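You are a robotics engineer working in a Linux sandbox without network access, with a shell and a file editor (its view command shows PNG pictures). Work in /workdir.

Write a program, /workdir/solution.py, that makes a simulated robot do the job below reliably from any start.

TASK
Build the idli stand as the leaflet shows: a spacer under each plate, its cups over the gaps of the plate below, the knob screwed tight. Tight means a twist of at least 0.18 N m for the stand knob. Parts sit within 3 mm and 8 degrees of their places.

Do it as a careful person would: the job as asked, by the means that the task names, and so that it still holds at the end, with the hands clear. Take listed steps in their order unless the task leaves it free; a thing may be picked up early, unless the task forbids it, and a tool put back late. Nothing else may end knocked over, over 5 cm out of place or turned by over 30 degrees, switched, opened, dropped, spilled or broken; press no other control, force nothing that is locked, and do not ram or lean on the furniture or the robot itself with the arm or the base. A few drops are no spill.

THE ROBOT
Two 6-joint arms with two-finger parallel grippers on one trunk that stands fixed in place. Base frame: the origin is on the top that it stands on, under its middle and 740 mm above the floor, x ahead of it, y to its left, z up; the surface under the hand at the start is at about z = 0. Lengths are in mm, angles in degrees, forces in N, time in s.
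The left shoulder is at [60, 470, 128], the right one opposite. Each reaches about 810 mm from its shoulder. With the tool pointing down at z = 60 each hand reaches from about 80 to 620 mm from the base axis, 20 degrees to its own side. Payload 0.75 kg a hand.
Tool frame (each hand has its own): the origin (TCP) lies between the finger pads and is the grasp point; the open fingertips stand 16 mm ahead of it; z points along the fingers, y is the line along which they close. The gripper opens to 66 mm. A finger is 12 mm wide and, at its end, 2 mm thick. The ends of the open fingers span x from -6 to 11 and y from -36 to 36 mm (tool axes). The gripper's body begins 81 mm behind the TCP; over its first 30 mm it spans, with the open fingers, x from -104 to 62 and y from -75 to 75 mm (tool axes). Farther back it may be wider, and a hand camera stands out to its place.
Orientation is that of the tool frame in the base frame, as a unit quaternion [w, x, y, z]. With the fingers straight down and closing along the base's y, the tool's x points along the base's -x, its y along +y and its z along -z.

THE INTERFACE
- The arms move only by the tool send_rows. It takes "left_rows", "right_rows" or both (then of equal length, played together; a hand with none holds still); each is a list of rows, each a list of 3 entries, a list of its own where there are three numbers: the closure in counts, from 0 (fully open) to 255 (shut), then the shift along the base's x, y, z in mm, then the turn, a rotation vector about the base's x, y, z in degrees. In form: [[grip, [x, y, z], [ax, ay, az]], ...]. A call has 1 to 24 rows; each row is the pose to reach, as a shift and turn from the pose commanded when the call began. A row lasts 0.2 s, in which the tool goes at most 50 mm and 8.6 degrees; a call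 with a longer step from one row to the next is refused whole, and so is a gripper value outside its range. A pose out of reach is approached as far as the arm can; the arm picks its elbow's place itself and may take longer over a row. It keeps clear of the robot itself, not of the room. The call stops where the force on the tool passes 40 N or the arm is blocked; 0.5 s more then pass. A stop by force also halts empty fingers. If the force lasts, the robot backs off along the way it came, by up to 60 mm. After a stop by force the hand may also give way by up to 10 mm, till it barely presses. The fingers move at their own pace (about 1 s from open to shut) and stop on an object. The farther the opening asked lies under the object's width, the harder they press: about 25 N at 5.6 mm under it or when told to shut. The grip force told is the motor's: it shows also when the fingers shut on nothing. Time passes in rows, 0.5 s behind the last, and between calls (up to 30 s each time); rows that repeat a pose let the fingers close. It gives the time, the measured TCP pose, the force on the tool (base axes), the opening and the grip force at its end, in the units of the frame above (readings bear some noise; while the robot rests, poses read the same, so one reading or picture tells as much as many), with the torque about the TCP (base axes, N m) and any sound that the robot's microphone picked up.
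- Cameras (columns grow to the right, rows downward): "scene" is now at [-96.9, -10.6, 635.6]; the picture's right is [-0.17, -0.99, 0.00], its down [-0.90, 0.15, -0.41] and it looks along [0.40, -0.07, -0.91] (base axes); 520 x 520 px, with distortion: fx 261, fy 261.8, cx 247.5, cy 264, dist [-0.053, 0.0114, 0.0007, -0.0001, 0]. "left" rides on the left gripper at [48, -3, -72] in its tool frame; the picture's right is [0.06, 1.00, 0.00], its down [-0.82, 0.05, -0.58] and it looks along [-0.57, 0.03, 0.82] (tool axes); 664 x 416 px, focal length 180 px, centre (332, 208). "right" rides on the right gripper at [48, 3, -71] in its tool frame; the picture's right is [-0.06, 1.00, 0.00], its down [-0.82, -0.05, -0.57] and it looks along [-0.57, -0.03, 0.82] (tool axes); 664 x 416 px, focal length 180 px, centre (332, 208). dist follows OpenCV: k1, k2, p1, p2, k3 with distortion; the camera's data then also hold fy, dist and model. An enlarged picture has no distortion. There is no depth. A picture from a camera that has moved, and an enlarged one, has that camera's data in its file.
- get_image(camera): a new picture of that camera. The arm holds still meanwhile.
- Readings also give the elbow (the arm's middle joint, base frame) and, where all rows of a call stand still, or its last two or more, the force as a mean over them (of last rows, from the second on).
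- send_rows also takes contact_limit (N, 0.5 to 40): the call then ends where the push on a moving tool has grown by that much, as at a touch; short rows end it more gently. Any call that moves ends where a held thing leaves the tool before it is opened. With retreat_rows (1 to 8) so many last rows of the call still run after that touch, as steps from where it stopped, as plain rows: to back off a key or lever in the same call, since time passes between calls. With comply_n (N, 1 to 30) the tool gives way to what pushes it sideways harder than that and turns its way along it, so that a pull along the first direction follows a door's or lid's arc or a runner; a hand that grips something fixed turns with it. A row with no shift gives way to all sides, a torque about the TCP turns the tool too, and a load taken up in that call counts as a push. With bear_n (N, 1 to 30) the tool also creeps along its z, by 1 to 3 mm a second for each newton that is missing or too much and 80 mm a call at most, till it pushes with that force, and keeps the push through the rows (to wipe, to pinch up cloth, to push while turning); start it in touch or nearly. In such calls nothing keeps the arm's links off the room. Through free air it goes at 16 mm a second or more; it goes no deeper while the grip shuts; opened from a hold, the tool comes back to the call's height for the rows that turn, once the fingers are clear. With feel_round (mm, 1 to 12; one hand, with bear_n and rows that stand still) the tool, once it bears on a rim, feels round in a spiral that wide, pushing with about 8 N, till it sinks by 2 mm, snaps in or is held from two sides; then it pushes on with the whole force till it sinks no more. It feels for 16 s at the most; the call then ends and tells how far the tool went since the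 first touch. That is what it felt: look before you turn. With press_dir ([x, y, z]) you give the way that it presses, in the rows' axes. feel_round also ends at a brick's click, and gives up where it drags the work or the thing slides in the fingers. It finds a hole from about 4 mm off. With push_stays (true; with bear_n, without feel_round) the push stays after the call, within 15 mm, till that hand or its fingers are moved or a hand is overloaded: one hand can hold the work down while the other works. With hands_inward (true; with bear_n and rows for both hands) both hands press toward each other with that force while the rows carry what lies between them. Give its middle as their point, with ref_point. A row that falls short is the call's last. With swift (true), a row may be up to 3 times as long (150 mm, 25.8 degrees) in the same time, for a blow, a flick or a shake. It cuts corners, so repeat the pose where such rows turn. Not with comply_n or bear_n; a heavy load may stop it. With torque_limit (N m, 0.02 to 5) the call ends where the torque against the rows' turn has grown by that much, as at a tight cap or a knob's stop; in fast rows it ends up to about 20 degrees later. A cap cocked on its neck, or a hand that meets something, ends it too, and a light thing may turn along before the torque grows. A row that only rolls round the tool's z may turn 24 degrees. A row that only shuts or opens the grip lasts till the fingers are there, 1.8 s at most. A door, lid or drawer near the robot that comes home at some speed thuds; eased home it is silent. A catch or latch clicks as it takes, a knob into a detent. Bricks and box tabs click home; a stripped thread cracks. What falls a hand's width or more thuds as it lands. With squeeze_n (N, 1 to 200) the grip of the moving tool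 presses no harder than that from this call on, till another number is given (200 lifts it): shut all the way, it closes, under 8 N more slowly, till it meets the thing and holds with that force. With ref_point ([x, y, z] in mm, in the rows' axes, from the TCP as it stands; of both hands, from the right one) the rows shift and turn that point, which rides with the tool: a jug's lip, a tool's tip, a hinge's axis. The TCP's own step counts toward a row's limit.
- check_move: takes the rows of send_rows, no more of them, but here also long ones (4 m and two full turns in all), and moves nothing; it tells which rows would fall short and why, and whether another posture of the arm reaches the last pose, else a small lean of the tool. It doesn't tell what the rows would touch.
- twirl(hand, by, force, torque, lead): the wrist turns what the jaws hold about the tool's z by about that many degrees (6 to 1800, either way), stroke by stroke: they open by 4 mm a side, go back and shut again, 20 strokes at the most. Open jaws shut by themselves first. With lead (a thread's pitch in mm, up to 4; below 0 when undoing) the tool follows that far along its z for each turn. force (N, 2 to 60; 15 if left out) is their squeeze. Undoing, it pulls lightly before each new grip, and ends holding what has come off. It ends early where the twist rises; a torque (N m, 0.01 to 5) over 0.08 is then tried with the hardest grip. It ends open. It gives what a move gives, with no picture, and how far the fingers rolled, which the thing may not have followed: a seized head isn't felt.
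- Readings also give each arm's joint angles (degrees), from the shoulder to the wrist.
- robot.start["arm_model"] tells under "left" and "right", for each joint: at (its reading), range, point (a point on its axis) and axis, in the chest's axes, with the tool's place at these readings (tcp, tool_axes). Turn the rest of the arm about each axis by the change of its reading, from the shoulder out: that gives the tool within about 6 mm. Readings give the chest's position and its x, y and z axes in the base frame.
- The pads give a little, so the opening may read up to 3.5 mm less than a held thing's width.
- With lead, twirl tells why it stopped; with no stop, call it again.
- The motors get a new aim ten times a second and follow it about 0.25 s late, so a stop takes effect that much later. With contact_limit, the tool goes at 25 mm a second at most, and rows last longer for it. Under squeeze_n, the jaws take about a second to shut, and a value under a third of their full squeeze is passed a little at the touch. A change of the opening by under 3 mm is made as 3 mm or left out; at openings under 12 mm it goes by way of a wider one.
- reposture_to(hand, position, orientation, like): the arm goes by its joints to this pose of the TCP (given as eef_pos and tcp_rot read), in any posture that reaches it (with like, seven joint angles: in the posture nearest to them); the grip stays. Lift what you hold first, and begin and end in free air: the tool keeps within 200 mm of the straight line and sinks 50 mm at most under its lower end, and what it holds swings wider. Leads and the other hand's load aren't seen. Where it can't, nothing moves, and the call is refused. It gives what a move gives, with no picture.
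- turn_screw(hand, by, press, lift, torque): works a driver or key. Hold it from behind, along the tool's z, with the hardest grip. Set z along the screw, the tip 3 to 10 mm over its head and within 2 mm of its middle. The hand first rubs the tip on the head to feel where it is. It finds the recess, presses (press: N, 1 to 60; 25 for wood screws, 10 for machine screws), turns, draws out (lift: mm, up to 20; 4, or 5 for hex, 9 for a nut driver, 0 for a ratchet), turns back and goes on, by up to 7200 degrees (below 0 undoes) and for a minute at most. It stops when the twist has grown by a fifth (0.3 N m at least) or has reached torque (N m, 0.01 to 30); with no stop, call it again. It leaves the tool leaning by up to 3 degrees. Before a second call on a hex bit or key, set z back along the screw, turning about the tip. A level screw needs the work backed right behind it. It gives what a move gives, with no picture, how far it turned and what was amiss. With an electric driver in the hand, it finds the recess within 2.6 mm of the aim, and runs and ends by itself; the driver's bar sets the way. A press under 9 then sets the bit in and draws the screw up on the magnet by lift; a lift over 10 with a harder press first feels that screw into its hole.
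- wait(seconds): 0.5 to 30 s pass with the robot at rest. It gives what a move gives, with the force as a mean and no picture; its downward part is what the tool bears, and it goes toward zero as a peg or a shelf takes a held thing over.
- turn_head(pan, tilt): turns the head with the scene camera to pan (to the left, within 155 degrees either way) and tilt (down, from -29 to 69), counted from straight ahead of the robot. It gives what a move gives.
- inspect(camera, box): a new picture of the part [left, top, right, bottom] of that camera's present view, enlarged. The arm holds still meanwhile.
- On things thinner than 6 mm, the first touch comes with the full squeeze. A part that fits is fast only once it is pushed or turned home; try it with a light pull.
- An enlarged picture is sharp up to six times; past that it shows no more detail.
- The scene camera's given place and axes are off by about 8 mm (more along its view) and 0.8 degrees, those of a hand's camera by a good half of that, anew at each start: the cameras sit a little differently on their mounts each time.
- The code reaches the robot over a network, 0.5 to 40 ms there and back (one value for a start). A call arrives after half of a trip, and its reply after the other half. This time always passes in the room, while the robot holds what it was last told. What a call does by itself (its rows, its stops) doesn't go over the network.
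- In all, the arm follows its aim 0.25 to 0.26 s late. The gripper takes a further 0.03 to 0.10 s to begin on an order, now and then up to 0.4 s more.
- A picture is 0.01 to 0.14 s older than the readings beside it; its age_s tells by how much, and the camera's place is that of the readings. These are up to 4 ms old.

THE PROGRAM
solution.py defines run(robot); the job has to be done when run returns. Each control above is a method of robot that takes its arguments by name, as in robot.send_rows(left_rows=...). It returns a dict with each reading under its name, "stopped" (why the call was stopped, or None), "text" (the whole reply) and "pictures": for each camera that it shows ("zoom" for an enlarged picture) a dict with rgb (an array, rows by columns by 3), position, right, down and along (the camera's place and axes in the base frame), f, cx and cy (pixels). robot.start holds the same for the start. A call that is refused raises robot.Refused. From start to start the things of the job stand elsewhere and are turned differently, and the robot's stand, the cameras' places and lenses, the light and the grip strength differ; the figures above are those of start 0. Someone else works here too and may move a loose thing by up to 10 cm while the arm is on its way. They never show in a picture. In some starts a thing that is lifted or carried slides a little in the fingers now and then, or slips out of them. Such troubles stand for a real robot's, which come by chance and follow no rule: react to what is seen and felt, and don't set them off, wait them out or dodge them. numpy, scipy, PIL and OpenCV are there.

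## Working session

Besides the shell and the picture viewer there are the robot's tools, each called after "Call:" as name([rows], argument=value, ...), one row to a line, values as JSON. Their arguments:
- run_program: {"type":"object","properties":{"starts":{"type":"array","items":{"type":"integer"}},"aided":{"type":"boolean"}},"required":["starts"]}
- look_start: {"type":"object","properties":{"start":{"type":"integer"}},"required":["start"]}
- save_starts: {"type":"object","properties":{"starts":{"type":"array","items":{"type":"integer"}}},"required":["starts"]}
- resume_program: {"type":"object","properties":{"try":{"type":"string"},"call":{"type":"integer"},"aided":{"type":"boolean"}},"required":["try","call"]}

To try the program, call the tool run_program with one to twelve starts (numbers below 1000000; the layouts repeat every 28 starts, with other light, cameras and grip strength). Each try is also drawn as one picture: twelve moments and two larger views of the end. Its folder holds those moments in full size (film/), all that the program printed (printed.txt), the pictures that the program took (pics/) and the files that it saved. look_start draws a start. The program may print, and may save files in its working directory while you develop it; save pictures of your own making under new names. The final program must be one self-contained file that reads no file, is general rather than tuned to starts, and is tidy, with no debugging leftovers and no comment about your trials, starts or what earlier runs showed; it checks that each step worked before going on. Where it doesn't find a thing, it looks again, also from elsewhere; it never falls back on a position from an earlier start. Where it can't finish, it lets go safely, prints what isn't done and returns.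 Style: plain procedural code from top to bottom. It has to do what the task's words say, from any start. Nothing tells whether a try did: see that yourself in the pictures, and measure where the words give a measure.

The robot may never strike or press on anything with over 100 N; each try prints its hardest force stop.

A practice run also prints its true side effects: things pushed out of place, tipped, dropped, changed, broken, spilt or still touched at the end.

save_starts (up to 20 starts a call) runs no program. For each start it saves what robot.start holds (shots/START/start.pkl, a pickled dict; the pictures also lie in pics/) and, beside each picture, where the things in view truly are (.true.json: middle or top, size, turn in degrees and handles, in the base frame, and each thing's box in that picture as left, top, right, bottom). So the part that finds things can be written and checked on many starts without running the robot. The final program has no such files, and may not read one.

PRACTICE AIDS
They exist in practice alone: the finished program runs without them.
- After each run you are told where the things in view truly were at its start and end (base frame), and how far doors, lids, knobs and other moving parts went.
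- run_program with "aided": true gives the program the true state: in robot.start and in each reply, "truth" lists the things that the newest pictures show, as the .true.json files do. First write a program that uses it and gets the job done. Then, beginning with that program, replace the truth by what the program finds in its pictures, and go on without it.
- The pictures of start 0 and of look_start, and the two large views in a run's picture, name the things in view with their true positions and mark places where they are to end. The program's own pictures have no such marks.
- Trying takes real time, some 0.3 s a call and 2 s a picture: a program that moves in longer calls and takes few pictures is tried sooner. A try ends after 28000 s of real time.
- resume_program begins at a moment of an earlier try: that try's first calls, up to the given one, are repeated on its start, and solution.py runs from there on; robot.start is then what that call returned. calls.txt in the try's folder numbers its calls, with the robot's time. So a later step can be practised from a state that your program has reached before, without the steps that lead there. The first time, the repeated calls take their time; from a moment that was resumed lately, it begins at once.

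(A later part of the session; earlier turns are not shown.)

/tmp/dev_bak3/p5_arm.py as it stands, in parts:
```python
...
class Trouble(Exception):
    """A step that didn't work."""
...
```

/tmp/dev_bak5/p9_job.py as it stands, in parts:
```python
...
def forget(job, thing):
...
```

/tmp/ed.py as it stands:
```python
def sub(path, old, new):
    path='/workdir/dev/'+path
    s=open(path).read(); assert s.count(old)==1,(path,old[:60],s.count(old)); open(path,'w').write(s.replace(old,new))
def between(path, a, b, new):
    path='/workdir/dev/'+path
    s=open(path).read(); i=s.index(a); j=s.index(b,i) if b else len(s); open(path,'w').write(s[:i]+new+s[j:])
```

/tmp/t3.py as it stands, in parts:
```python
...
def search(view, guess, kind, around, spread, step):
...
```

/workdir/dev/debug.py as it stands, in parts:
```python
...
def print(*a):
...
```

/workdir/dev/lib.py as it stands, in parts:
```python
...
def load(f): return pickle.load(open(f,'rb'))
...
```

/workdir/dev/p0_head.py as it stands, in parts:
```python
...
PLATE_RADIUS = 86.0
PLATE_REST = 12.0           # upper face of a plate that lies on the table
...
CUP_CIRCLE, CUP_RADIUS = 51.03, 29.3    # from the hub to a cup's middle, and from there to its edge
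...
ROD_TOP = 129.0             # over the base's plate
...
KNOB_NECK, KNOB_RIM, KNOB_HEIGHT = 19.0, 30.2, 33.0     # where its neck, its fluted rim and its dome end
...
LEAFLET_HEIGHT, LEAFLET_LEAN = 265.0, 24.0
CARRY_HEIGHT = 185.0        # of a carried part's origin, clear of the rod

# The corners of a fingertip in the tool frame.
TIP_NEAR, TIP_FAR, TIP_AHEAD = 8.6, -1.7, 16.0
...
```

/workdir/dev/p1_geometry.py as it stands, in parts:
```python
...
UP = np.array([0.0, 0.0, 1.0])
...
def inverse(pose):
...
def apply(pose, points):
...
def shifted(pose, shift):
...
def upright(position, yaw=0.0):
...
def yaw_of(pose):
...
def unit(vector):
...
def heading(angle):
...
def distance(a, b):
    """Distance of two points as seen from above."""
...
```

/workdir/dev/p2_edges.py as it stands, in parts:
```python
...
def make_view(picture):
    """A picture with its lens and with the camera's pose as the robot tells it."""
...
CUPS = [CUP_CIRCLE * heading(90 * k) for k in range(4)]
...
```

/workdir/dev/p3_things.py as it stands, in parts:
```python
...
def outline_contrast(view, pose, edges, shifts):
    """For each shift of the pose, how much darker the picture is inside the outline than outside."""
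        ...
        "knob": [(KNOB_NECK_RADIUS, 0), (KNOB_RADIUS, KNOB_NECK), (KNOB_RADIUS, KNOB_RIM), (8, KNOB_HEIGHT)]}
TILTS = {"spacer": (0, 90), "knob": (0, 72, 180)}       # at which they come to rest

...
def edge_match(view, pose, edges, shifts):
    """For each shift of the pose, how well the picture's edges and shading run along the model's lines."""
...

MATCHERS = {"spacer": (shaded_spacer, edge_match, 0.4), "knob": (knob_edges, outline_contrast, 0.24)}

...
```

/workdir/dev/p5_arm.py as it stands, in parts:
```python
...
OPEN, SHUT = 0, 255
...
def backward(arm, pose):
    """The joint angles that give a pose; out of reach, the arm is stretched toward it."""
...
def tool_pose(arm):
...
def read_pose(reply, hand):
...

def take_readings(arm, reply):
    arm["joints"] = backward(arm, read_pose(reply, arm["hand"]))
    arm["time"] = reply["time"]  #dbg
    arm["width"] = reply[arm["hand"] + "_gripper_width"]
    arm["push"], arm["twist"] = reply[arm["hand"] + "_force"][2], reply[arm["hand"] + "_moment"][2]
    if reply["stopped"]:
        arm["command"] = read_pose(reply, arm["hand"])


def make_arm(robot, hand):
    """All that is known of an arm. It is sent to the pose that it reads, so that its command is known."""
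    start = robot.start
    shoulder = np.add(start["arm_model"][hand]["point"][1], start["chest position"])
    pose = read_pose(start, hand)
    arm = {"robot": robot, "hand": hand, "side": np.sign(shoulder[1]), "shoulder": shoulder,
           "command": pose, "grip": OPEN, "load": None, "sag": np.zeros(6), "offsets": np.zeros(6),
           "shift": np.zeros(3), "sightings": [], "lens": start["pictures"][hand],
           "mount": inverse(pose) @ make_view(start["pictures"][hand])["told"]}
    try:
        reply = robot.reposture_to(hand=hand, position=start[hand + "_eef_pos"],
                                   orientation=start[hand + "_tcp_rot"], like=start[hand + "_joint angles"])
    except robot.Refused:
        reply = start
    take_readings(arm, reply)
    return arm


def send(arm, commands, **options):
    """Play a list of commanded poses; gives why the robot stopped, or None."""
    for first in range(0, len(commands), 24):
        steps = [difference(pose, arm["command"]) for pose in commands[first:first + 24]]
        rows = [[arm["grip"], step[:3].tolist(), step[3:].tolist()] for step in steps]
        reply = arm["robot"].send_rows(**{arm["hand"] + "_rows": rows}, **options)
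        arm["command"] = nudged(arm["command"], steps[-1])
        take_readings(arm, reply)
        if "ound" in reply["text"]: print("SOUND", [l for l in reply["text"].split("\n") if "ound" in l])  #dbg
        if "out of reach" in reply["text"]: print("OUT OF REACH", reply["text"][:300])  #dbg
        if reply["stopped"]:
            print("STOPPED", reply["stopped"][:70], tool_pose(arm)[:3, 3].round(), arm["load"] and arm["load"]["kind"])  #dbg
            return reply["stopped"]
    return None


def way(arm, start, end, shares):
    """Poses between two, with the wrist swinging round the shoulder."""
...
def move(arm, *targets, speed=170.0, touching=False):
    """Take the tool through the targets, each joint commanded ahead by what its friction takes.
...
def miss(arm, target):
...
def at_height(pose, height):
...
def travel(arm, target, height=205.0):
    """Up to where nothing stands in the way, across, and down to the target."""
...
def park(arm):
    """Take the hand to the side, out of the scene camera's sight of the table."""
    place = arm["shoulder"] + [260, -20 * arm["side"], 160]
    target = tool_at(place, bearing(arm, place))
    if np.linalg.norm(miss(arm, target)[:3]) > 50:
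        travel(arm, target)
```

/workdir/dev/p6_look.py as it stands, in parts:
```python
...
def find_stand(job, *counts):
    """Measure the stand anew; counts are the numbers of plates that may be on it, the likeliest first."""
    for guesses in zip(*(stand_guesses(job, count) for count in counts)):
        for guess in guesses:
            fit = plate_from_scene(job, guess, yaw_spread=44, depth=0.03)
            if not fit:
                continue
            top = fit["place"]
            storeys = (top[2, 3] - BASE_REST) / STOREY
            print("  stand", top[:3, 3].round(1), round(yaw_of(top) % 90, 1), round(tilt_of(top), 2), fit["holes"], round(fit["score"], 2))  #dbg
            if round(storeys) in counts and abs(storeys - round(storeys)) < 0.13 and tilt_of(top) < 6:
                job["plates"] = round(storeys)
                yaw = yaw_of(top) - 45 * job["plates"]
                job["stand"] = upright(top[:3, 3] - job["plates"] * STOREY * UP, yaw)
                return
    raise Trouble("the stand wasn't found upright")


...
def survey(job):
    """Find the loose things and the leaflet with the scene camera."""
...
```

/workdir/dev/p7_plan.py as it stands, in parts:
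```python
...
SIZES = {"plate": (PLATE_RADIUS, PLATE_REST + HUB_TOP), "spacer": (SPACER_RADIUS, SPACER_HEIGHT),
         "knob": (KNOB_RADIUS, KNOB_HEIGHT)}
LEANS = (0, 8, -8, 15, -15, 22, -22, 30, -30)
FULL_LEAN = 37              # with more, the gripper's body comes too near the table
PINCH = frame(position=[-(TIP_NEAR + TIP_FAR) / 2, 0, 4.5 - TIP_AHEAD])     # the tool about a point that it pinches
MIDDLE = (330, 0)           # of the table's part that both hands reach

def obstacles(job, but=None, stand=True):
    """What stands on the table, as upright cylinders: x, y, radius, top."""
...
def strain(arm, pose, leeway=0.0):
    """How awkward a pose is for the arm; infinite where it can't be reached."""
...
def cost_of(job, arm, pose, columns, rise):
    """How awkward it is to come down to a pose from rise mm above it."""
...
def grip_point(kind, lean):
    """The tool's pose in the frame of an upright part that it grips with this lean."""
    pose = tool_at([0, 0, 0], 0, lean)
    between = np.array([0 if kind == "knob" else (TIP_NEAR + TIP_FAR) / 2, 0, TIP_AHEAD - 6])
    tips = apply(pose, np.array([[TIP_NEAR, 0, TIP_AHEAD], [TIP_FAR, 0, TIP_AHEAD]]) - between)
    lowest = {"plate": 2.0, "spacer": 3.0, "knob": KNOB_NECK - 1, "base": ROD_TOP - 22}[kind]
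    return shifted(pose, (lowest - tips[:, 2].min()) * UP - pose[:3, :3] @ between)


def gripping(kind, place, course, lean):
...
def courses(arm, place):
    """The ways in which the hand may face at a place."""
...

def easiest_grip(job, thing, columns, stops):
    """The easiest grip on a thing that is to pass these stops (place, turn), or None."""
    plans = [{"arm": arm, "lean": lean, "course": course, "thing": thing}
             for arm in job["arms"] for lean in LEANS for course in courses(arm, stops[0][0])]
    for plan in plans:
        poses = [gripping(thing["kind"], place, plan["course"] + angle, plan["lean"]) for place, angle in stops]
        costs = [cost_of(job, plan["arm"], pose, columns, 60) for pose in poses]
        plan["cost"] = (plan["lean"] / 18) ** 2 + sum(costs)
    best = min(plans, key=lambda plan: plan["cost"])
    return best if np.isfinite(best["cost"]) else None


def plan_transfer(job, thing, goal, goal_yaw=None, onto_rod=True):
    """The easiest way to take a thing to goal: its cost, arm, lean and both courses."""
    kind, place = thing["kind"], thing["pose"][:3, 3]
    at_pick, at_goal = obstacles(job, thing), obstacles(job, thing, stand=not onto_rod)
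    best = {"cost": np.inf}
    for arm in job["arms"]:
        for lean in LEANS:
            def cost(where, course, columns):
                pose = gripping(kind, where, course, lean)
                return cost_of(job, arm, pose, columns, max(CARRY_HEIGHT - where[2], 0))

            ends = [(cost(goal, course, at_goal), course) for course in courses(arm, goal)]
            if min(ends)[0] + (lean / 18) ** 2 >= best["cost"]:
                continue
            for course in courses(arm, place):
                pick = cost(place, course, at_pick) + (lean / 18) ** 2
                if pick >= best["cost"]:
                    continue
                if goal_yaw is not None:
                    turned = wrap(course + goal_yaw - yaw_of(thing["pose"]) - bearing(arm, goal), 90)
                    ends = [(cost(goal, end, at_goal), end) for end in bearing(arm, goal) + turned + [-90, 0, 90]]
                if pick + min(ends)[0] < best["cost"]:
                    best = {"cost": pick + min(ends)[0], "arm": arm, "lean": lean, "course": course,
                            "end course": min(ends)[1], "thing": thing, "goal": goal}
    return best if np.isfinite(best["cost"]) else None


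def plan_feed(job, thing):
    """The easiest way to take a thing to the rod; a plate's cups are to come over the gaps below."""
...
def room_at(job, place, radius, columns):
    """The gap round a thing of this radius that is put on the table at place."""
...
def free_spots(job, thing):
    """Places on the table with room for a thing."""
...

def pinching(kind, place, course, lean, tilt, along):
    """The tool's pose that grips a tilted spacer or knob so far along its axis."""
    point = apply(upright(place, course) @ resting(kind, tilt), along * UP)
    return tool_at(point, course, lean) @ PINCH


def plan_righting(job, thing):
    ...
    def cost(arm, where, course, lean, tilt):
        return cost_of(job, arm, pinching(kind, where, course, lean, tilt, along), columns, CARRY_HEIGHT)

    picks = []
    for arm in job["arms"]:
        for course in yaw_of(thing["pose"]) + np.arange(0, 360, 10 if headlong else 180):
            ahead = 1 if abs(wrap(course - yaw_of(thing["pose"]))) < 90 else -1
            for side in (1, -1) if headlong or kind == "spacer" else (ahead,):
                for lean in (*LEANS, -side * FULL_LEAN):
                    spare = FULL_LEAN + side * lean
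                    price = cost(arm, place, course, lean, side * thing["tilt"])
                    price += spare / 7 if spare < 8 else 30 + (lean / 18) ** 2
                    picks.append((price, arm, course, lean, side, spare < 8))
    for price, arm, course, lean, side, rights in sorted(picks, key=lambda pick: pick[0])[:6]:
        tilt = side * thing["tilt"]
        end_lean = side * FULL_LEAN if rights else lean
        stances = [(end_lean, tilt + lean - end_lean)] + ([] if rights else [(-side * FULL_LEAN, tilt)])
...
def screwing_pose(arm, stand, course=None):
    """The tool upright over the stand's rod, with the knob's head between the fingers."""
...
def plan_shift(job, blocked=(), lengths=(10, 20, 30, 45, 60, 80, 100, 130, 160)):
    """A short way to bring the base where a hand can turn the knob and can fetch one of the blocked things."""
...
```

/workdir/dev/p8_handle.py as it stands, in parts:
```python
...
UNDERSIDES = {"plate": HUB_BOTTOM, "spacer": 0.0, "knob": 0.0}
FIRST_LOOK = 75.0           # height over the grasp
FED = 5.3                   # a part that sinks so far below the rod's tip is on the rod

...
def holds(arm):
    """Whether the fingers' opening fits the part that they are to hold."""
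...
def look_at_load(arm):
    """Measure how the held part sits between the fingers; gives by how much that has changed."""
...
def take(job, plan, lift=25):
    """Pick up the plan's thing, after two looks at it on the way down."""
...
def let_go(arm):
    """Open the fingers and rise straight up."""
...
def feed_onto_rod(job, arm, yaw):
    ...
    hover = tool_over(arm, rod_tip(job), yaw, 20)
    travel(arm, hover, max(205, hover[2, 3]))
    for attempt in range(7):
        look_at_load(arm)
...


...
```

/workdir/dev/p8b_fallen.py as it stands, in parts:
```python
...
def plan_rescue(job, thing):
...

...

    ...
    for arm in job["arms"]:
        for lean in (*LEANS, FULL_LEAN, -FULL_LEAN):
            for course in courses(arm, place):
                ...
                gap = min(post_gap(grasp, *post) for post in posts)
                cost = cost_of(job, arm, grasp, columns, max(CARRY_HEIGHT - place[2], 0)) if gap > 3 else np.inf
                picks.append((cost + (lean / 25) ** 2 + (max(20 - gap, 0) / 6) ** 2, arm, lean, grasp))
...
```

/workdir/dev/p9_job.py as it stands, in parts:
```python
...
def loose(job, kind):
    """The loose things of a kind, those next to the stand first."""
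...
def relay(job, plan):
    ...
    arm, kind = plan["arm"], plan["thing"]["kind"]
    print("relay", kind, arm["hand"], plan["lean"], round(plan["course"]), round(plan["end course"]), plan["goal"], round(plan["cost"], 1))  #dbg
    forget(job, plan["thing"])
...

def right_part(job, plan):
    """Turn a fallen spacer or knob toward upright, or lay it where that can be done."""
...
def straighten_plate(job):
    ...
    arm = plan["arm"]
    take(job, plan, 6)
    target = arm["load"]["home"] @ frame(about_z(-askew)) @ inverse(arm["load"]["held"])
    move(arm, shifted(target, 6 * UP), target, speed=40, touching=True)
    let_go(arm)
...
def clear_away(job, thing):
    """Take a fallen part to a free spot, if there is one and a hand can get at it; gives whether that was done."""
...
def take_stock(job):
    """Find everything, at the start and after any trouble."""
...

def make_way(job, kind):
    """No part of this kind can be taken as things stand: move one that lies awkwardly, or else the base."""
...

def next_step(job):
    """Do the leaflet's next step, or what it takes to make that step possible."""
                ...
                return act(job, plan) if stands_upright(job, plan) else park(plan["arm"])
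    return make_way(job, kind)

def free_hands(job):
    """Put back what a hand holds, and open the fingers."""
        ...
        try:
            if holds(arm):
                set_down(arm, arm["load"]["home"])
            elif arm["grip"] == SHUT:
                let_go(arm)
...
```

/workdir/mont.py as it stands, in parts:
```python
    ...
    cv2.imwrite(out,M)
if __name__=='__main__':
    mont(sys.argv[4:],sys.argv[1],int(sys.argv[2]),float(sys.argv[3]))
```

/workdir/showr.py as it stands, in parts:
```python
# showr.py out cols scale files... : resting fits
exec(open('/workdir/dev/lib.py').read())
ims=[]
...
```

```bash
cd /workdir; grep -l "middle_near" /tmp/t*.py; cat dev/p4_map.py | head -40; rm -rf /tmp/dev_bak6; cp -r dev /tmp/dev_bak6; cat > /tmp/e8.py <<'E'
exec(open('/tmp/ed.py').read())
# 1 anchoring
between('p5_arm.py','def take_readings','def send(','''def take_readings(arm, reply):
    hand = arm["hand"]
    arm.update(reply=reply, joints=backward(arm, read_pose(reply, hand)), width=reply[hand + "_gripper_width"],
               push=reply[hand + "_force"][2], twist=reply[hand + "_moment"][2])
    arm["time"] = reply["time"]  #dbg
    if reply["stopped"]:
        arm.update(command=read_pose(reply, hand), anchored=False)


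def anchor(arm):
    """Send the arm to the pose that it reads: at the start and after a stop, its command isn't known exactly."""
    robot, hand, now = arm["robot"], arm["hand"], arm["reply"]
    try:
        reply = robot.reposture_to(hand=hand, position=now[hand + "_eef_pos"], orientation=now[hand + "_tcp_rot"],
                                   like=now[hand + "_joint angles"])
    except robot.Refused:
        print("Trouble: anchor refused")  #dbg
        return
    arm.update(command=read_pose(now, hand), sag=np.zeros(6), anchored=True)
    take_readings(arm, reply)


def make_arm(robot, hand):
    """All that is known of an arm."""
    start = robot.start
    shoulder = np.add(start["arm_model"][hand]["point"][1], start["chest position"])
    pose = read_pose(start, hand)
    arm = {"robot": robot, "hand": hand, "side": np.sign(shoulder[1]), "shoulder": shoulder, "command": pose,
           "anchored": False, "grip": OPEN, "load": None, "sag": np.zeros(6), "offsets": np.zeros(6),
           "shift": np.zeros(3), "sightings": [], "lens": start["pictures"][hand],
           "mount": inverse(pose) @ make_view(start["pictures"][hand])["told"]}
    take_readings(arm, start)
    anchor(arm)
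    return arm


''')
sub('p5_arm.py','''        travel(arm, target)
''','''        travel(arm, target)
    if not arm["anchored"]:
        anchor(arm)
''')
# 2 carry
sub('p8_handle.py','''    travel(arm, hover, max(205, hover[2, 3]))
    for attempt in range(7):''','''    if not np.isfinite(strain(arm, hover, 3.0)):
        raise Trouble(f"the rod is out of the {arm['hand']} hand's reach")
    move(arm, at_height(tool_pose(arm), max(205, hover[2, 3])))
    travel(arm, hover)
    print("  hover", miss(arm, hover).round(1))  #dbg
    for attempt in range(7):''')
# 3
sub('p6_look.py','''            if not fit:
                continue
            top = fit["place"]''','''            if not fit or fit["holes"] < 3:
                continue
            top = fit["place"]''')
# 4
sub('p9_job.py','''    take(job, plan, 6)
''','''    take(job, plan, 6)
    look_at_load(arm)
''')
# 5
sub('p3_things.py','"knob": (0, 72, 180)}       #','"knob": (0, 72, 90, 180)}   #')
sub('p3_things.py','''MATCHERS = {"spacer": (shaded_spacer, edge_match, 0.4), "knob": (knob_edges, outline_contrast, 0.24)}''',
'''def dark_match(view, pose, edges, shifts):
    """Like edge_match, for a thing that is darker than what is round it."""
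    return outline_contrast(view, pose, edges, shifts) + 0.6 * edge_match(view, pose, edges, shifts)


MATCHERS = {"spacer": (shaded_spacer, edge_match, 0.4), "knob": (knob_edges, dark_match, 0.48)}''')
sub('p7_plan.py','''                    spare = FULL_LEAN + side * lean
                    price = cost(arm, place, course, lean, side * thing["tilt"])
                    price += spare / 7 if spare < 8 else 30 + (lean / 18) ** 2
                    picks.append((price, arm, course, lean, side, spare < 8))''','''                    spare = FULL_LEAN + side * lean
                    rights = spare == 0 or (spare < 8 and (kind, thing["tilt"]) != ("knob", 90))
                    price = cost(arm, place, course, lean, side * thing["tilt"])
                    price += spare / 7 if rights else 30 + (lean / 18) ** 2
                    picks.append((price, arm, course, lean, side, rights))''')
# 7
sub('p9_job.py','''            if holds(arm):
                set_down''','''            if holds(arm):
                move(arm, at_height(tool_pose(arm), 245), speed=100, touching=True)
                set_down''')
E
python3 /tmp/e8.py; grep -n "def checkpoint" -A4 dev/debug.py
```

```text
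/tmp/t5.py

# ---------------------------------------------------------------- a map of the table

MAP_CORNER, MAP_SIZE, MAP_STEP = np.array([-110.0, -600.0]), (435, 600), 2.0


def map_place(cell):
    """The point of the map's plane at a cell (row, column)."""
    flat = MAP_CORNER + MAP_STEP * np.asarray(cell, float)
    return np.concatenate([flat, np.full_like(flat[..., :1], PLATE_REST)], -1)


MAP_POINTS = map_place(np.stack(np.meshgrid(*map(np.arange, MAP_SIZE), indexing="ij"), -1))
BEYOND_REACH = (MAP_POINTS[..., 0] > 680) | (abs(MAP_POINTS[..., 1]) > 560)


def on_map(mask, place, margin=20):
    """Whether a mask of the map's cells covers a place, or something near it."""
    return mask[apart(MAP_POINTS, [place]) < margin].any()


def table_map(views, height=PLATE_REST):
    """The level plane at this height as from above, which cells were seen, and which aren't bare."""
    image, finest = np.zeros((*MAP_SIZE, 3), np.float32), np.zeros(MAP_SIZE)
    for view in views:
        local = apply(inverse(view["pose"]), MAP_POINTS + (height - PLATE_REST) * UP)
        pixels = project(view, local)
        fineness = view["f"] / np.linalg.norm(local, axis=-1) * inside(view, pixels)
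        better = fineness > finest
        image[better] = sample(cv2.GaussianBlur(view["rgb"], (0, 0), 0.8), pixels)[better]
        finest[better] = fineness[better]
    seen = finest > 0
    tone = np.log(image + 8)
    light = tone.mean(2)
    hue = tone - light[..., None]
    middle = seen & (abs(MAP_POINTS[..., 0] - 300) < 280) & (abs(MAP_POINTS[..., 1]) < 400)
    hues = hue[middle if middle.any() else seen]
    colourful = np.linalg.norm(hues, axis=1)
    table_hue = np.median(hues[colourful >= np.percentile(colourful, 35)], 0)
    likeness = hue @ table_hue / (table_hue @ table_hue)
14:def checkpoint(job, name):
15-    strip = lambda d: {k: v for k, v in d.items() if k != "robot"}
16-    pickle.dump(dict(strip(job), arms=[strip(a) for a in job["arms"]]), open(name + ".job", "wb"))
17-    print("CHECKPOINT", name, "call", job["robot"].count)
18-def restore(robot, path):
```

```bash
cd /workdir; cat > /tmp/e9.py <<'E'
exec(open('/tmp/ed.py').read())
sub('p7_plan.py','''    lowest = {"plate": 2.0, "spacer": 3.0, "knob": KNOB_NECK - 1, "base": ROD_TOP - 22}[kind]''',
'''    lowest = {"plate": 2.0, "cup": -6.0, "spacer": 3.0, "knob": KNOB_NECK - 1, "base": ROD_TOP - 22}[kind]''')
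sub('p7_plan.py','''FULL_LEAN = 37              # with more, the gripper's body comes too near the table
''','''FULL_LEAN = 37              # with more, the gripper's body comes too near the table
ALL_LEANS = (*LEANS, FULL_LEAN, -FULL_LEAN)
''')
sub('p8b_fallen.py','for lean in (*LEANS, FULL_LEAN, -FULL_LEAN):','for lean in ALL_LEANS:')
sub('p7_plan.py','''def easiest_grip(job, thing, columns, stops):''','''def easiest_grip(job, thing, columns, stops, leans=LEANS):''')
sub('p7_plan.py','''             for arm in job["arms"] for lean in LEANS for course in courses(arm, stops[0][0])]''','''             for arm in job["arms"] for lean in leans for course in courses(arm, stops[0][0])]''')
sub('p7_plan.py','''def pinching(kind''','''def plan_drag(job, thing):
    """A way to pull a plate to a free spot nearby with the shut fingers in one of its cups, or None."""
    place, columns = thing["pose"][:3, 3], obstacles(job, thing)
    spots = [spot for spot in free_spots(job, thing) if distance(spot, MIDDLE) < distance(place, MIDDLE) - 30]
    for spot in sorted(spots, key=lambda spot: distance(spot, place))[:4]:
        cup = min(apply(thing["pose"], CUPS), key=lambda cup: distance(cup, spot))
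        stops = [(cup, 0), (spot + (CUP_CIRCLE + 20) * unit(spot - place), 0)]
        plan = distance(spot, place) < 200 and easiest_grip(job, {"kind": "cup"}, columns, stops, ALL_LEANS)
        if plan:
            return dict(plan, way=[gripping("cup", stop, plan["course"], plan["lean"]) for stop, _ in stops])
    return None


def pinching(kind''')
sub('p9_job.py','''def right_part(job, plan):''','''def drag_plate(job, plan):
    """Pull a plate to where a hand can grip it."""
    arm, (start, end) = plan["arm"], plan["way"]
    print("shift drag", arm["hand"], plan["lean"], round(plan["course"]), start[:3, 3].round(), end[:3, 3].round(), round(plan["cost"], 1))  #dbg
    arm["grip"] = SHUT
    travel(arm, shifted(start, 40 * UP))
    move(arm, shifted(start, 14 * UP), speed=50)
    move(arm, start, end, shifted(end, 25 * UP), speed=50, touching=True)
    let_go(arm)
    park(arm)
    survey(job)


def right_part(job, plan):''')
between('p9_job.py','def make_way(job, kind):','def next_step','''def make_way(job, things):
    """None of these parts can be taken as things stand: move one of them, or what is in the way."""
    for thing in things:
        middle = shifted(thing["pose"], SIZES[thing["kind"]][0] * UP)
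        if thing["tilt"] and clear_away(job, dict(thing, pose=middle)):
            return None
    plan = plan_shift(job, things)
    if plan:
        return shift_base(job, plan)
    for thing in things:
        plan = thing["kind"] == "plate" and plan_drag(job, thing)
        if plan:
            return drag_plate(job, plan)
    raise Trouble(f"no {things[0]['kind']} is within reach")


def uncover(job, kind):
    """No part of this kind shows anywhere: move the base aside, once, as one may have rolled under it."""
    plan = not job["uncovered"] and plan_shift(job, (), (180, 210))
    if not plan:
        raise Trouble(f"no {kind} was found")
    shift_base(job, plan)
    job["uncovered"] = True
    take_stock(job)


''')
sub('p9_job.py','''    return make_way(job, kind)''','''    return make_way(job, loose(job, kind)) if loose(job, kind) else uncover(job, kind)''')
E
python3 /tmp/e9.py; sed -n '/^def distance/,/^def /p' dev/p1_geometry.py; cat > /tmp/t18.py <<'E'
exec(open('/workdir/dev/lib.py').read())
import builtins,re,copy
from multiprocessing import Pool
print=lambda *a:None
TR=[]
def stands_upright(job,plan): return True
def add_part(job,plan):
    k=plan['thing']['kind']; forget(job,plan['thing'])
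    if k=='plate': job['plates']+=1
    elif k=='spacer': job['spacers']+=1
    else: job['knob']='on'
def relay(job,plan):
    TR.append('relay '+plan['thing']['kind']); t=plan['thing']; t['pose']=upright(plan['goal'],yaw_of(t['pose'])+plan['end course']-plan['course'])
def shift_base(job,plan): TR.append('shift%d'%np.linalg.norm(plan['shift'])); job['stand']=shifted(job['stand'],plan['shift'])
def drag_plate(job,plan):
    TR.append('drag'); s,e=[p[:3,3] for p in plan['way']]
    t=min(loose(job,'plate'),key=lambda t:distance(t['pose'][:3,3],s)); p=t['pose'][:3,3]
    q=e-71*unit((e-p)*[1,1,0]); t['pose']=upright([q[0],q[1],12],yaw_of(t['pose']))
def screw_knob(job):
    if not np.isfinite(min(strain(a,screwing_pose(a,job['stand'][:3,3]),1.5) for a in job['arms'])): raise Trouble('screw')
    job['knob']='tight'
firsts=[]
for d in sorted(glob.glob('/workdir/runs/030*')+glob.glob('/workdir/runs/027*')):
    n=int(d.split('start')[1])%28
    if n in [x[0] for x in firsts]: continue
    firsts.append((n,min(glob.glob(d+'/c*.job'),key=lambda f:int(re.search(r'(\d+)\.job',f).group(1)))))
def one(a):
    n,f,i,seed=a; job=load(f); job.update(uncovered=False,askew=0.0); rng=np.random.default_rng([n,i,seed]); TR.clear()
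    if len(job['things'])!=7: return None
    for _ in range(50):
        s=rng.uniform(50,100)*heading(rng.uniform(0,360))
        if i==7:
            p=job['stand'][:3,3]+s
            if room_at(job,p,86,obstacles(job,stand=False))>5: job['stand']=shifted(job['stand'],s); k='base'; break
        else:
            t=job['things'][i]; p=t['pose'][:3,3]+s; k=t['kind']
            if room_at(job,p,SIZES[k][0],obstacles(job,t))>5: t['pose']=shifted(t['pose'],s); break
    else: return None
    t0=time.time()
    try:
        for _ in range(20):
            next_step(job)
            if job['knob']=='tight': res='ok'; break
        else: res='loop'
    except Trouble as e: res='FAIL '+str(e)
    r=(n,i,seed,k,p[:2].round().tolist(),res,list(TR),[(t['kind'][0],t['pose'][:2,3].round().tolist()) for t in job['things']],job['stand'][:2,3].round().tolist(),round(time.time()-t0))
    if res!='ok': builtins.print(r,flush=True); pickle.dump(job,open('/tmp/fail_%d_%d_%d.job'%(n,i,seed),'wb'))
    return r
if __name__=='__main__':
    with Pool(2) as P: R=[r for r in P.map(one,[(n,f,i,s) for s in range(int(sys.argv[1]),int(sys.argv[2])) for n,f in firsts for i in range(8)],chunksize=1) if r]
    pickle.dump(R,open('/tmp/R18.pkl','wb'))
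    import collections; builtins.print(len(R),sum(r[5]=='ok' for r in R),collections.Counter(re.sub(r'\d','',x) for r in R for x in r[6]),np.percentile([r[-1] for r in R],[50,90,100]))
E
time OMP_NUM_THREADS=1 python3 /tmp/t18.py 0 2
```

```text
def distance(a, b):
    """Distance of two points as seen from above."""
    return float(np.hypot(a[0] - b[0], a[1] - b[1]))


def apart(points, centres):multiprocessing.pool.RemoteTraceback: 
"""
Traceback (most recent call last):
  File "/tmp/t18.py", line 42, in one
    next_step(job)
    ~~~~~~~~~^^^^^
  File "/workdir/dev/p9_job.py", line 283, in next_step
    plan = plan_righting(job, thing) if thing["tilt"] else planner(job, thing)
                                        ~~~~~^^^^^^^^
KeyError: 'tilt'
"""

The above exception was the direct cause of the following exception:

Traceback (most recent call last):
  File "/tmp/t18.py", line 50, in <module>
    with Pool(2) as P: R=[r for r in P.map(one,[(n,f,i,s) for s in range(int(sys.argv[1]),int(sys.argv[2])) for n,f in firsts for i in range(8)],chunksize=1) if r]
                                     ~~~~~^^^^^^^^^^^^^^^^^^^^^^^^^^^^^^^^^^^^^^^^^^^^^^^^^^^^^^^^^^^^^^^^^^^^^^^^^^^^^^^^^^^^^^^^^^^^^^^^^^^^^^^^^^^^^^^^^^^
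KeyError: 'tilt'

real	0m3.271s
user	0m5.297s
sys	0m0.200s
```

```bash
cd /workdir; sed -i "s/    if len(job\['things'\])!=7: return None/    if len(job['things'])!=7: return None\n    for t in job['things']: t['tilt']=0/" /tmp/t18.py; time OMP_NUM_THREADS=1 python3 /tmp/t18.py 0 2
```

```text
(4, 0, 0, 'plate', [-2.0, -218.0], 'FAIL no plate is within reach', ['shift29'], [('p', [-2.0, -218.0]), ('k', [287.0, 53.0])], [194.0, -70.0], 7)
(7, 3, 0, 'spacer', [604.0, -20.0], 'FAIL no spacer is within reach', [], [('p', [229.0, -199.0]), ('s', [604.0, -20.0]), ('k', [451.0, 253.0])], [370.0, 53.0], 5)
(7, 3, 1, 'spacer', [595.0, -16.0], 'FAIL no spacer is within reach', [], [('p', [229.0, -199.0]), ('s', [595.0, -16.0]), ('k', [451.0, 253.0])], [370.0, 53.0], 5)
192 189 Counter({'shift': 35, 'relay plate': 4, 'drag': 2}) [1. 1. 7.]
real	1m26.684s
user	2m50.644s
sys	0m0.168s
```

```bash
cd /workdir; cat > /tmp/e10.py <<'E'
exec(open('/tmp/ed.py').read())
between('p7_plan.py','def plan_drag','def pinching','''def plan_drag(job, thing):
    """A way to pull a plate nearer to the table's middle, with the shut fingers in one of its cups; or None."""
    place, columns = thing["pose"][:3, 3], obstacles(job, thing)
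    spots = [place + 60 * heading(angle) for angle in range(0, 360, 15)]
    for spot in sorted(spots, key=lambda spot: distance(spot, MIDDLE))[:10]:
        cup = min(apply(thing["pose"], CUPS), key=lambda cup: distance(cup, spot))
        stops = [(cup, 0), (spot + (CUP_CIRCLE + 20) * unit(spot - place), 0)]
        free = room_at(job, spot, PLATE_RADIUS, columns) > 8
        plan = free and easiest_grip(job, {"kind": "cup"}, columns, stops, ALL_LEANS)
        if plan:
            return dict(plan, way=[gripping("cup", stop, plan["course"], plan["lean"]) for stop, _ in stops])
    return None


''')
sub('p7_plan.py','''    best = {"cost": np.inf}
    for arm in job["arms"]:
        for lean in LEANS:
            def cost(where, course, columns):
                pose = gripping(kind, where, course, lean)
                return cost_of(job, arm, pose, columns, max(CARRY_HEIGHT - where[2], 0))
''','''    leans, height = (LEANS, CARRY_HEIGHT) if onto_rod else (ALL_LEANS, FIRST_LOOK)
    best = {"cost": np.inf}
    for arm in job["arms"]:
        for lean in leans:
            def cost(where, course, columns):
                pose = gripping(kind, where, course, lean)
                return cost_of(job, arm, pose, columns, max(height - where[2], 0))
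''')
sub('p8_handle.py','''FIRST_LOOK = 75.0           # height over the grasp
''','')
sub('p0_head.py','''CARRY_HEIGHT = 185.0        # of a carried part's origin, clear of the rod
''','''CARRY_HEIGHT = 185.0        # of a carried part's origin, clear of the rod
FIRST_LOOK = 75.0           # how high over a grasp the hand first looks at the part
''')
sub('p8b_fallen.py','''max(CARRY_HEIGHT - place[2], 0)) if gap''','''FIRST_LOOK) if gap''')
E
python3 /tmp/e10.py;  time OMP_NUM_THREADS=1 python3 /tmp/t18.py 0 8
```

```text
(4, 0, 6, 'plate', [4.0, -252.0], 'FAIL no plate is within reach', ['shift29'], [('p', [4.0, -252.0]), ('k', [287.0, 53.0])], [194.0, -70.0], 8)
768 767 Counter({'shift': 138, 'relay plate': 21, 'relay spacer': 6, 'drag': 3, 'relay knob': 2}) [1. 1. 8.]
real	5m5.201s
user	10m5.193s
sys	0m0.363s
```

```bash
cd /workdir; cat > dev/x16.py <<'E'
def HOOK(job):
    rng = np.random.default_rng(int(job["robot"].start["left_eef_pos"][0] * 1000 + job["robot"].start["right_eef_pos"][0] * 10))
    for _ in range(3):
        try:
            take_stock(job); break
        except Trouble as t:
            print("Trouble", t); free_hands(job)
    try:
        # a plate next to the mast
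        thing = min(loose(job, "plate"), key=lambda t: t["pose"][0, 3] + rng.uniform(0, 60))
        side = np.sign(thing["pose"][1, 3])
        for x in (8, 20, 35):
            plan = plan_transfer(job, thing, np.array([x, side * rng.uniform(215, 245), PLATE_REST]), onto_rod=False)
            if plan:
                relay(job, plan); survey(job); break
        thing = min(loose(job, "plate"), key=lambda t: t["pose"][0, 3]); place = thing["pose"][:3, 3]
        cup = max(apply(thing["pose"], CUPS), key=lambda c: c[0])
        stops = [(cup + [8, 0, 0], 0), (cup - [rng.uniform(25, 45), 0, 0], 0)]
        plan = easiest_grip(job, {"kind": "cup"}, obstacles(job, thing), stops, ALL_LEANS)
        if plan:
            drag_plate(job, dict(plan, way=[gripping("cup", s, plan["course"], plan["lean"]) for s, _ in stops]))
        # a small part far away
        thing = loose(job, "spacer" if rng.random() < 0.6 else "knob")[-1]
        for _ in range(40):
            goal = np.array([rng.uniform(520, 620), rng.uniform(-150, 30), 0])
            t2 = dict(thing, pose=upright(goal))
            if room_at(job, goal, 16, obstacles(job, thing)) < 30 or plan_feed(dict(job, things=[t for t in job["things"] if t is not thing]), t2): continue
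            plan = plan_transfer(job, thing, goal, onto_rod=False)
            if plan:
                relay(job, plan); break
        survey(job)
        print("shift set", [(t["kind"][0], t["pose"][:2, 3].round().tolist()) for t in job["things"] if t["pose"][0, 3] < 50 or t["pose"][0, 3] > 515])
    except Trouble as t:
        print("Trouble", t); free_hands(job)
    return job
E
python3 build.py dev/x16.py
```

```text
2254 lines
```

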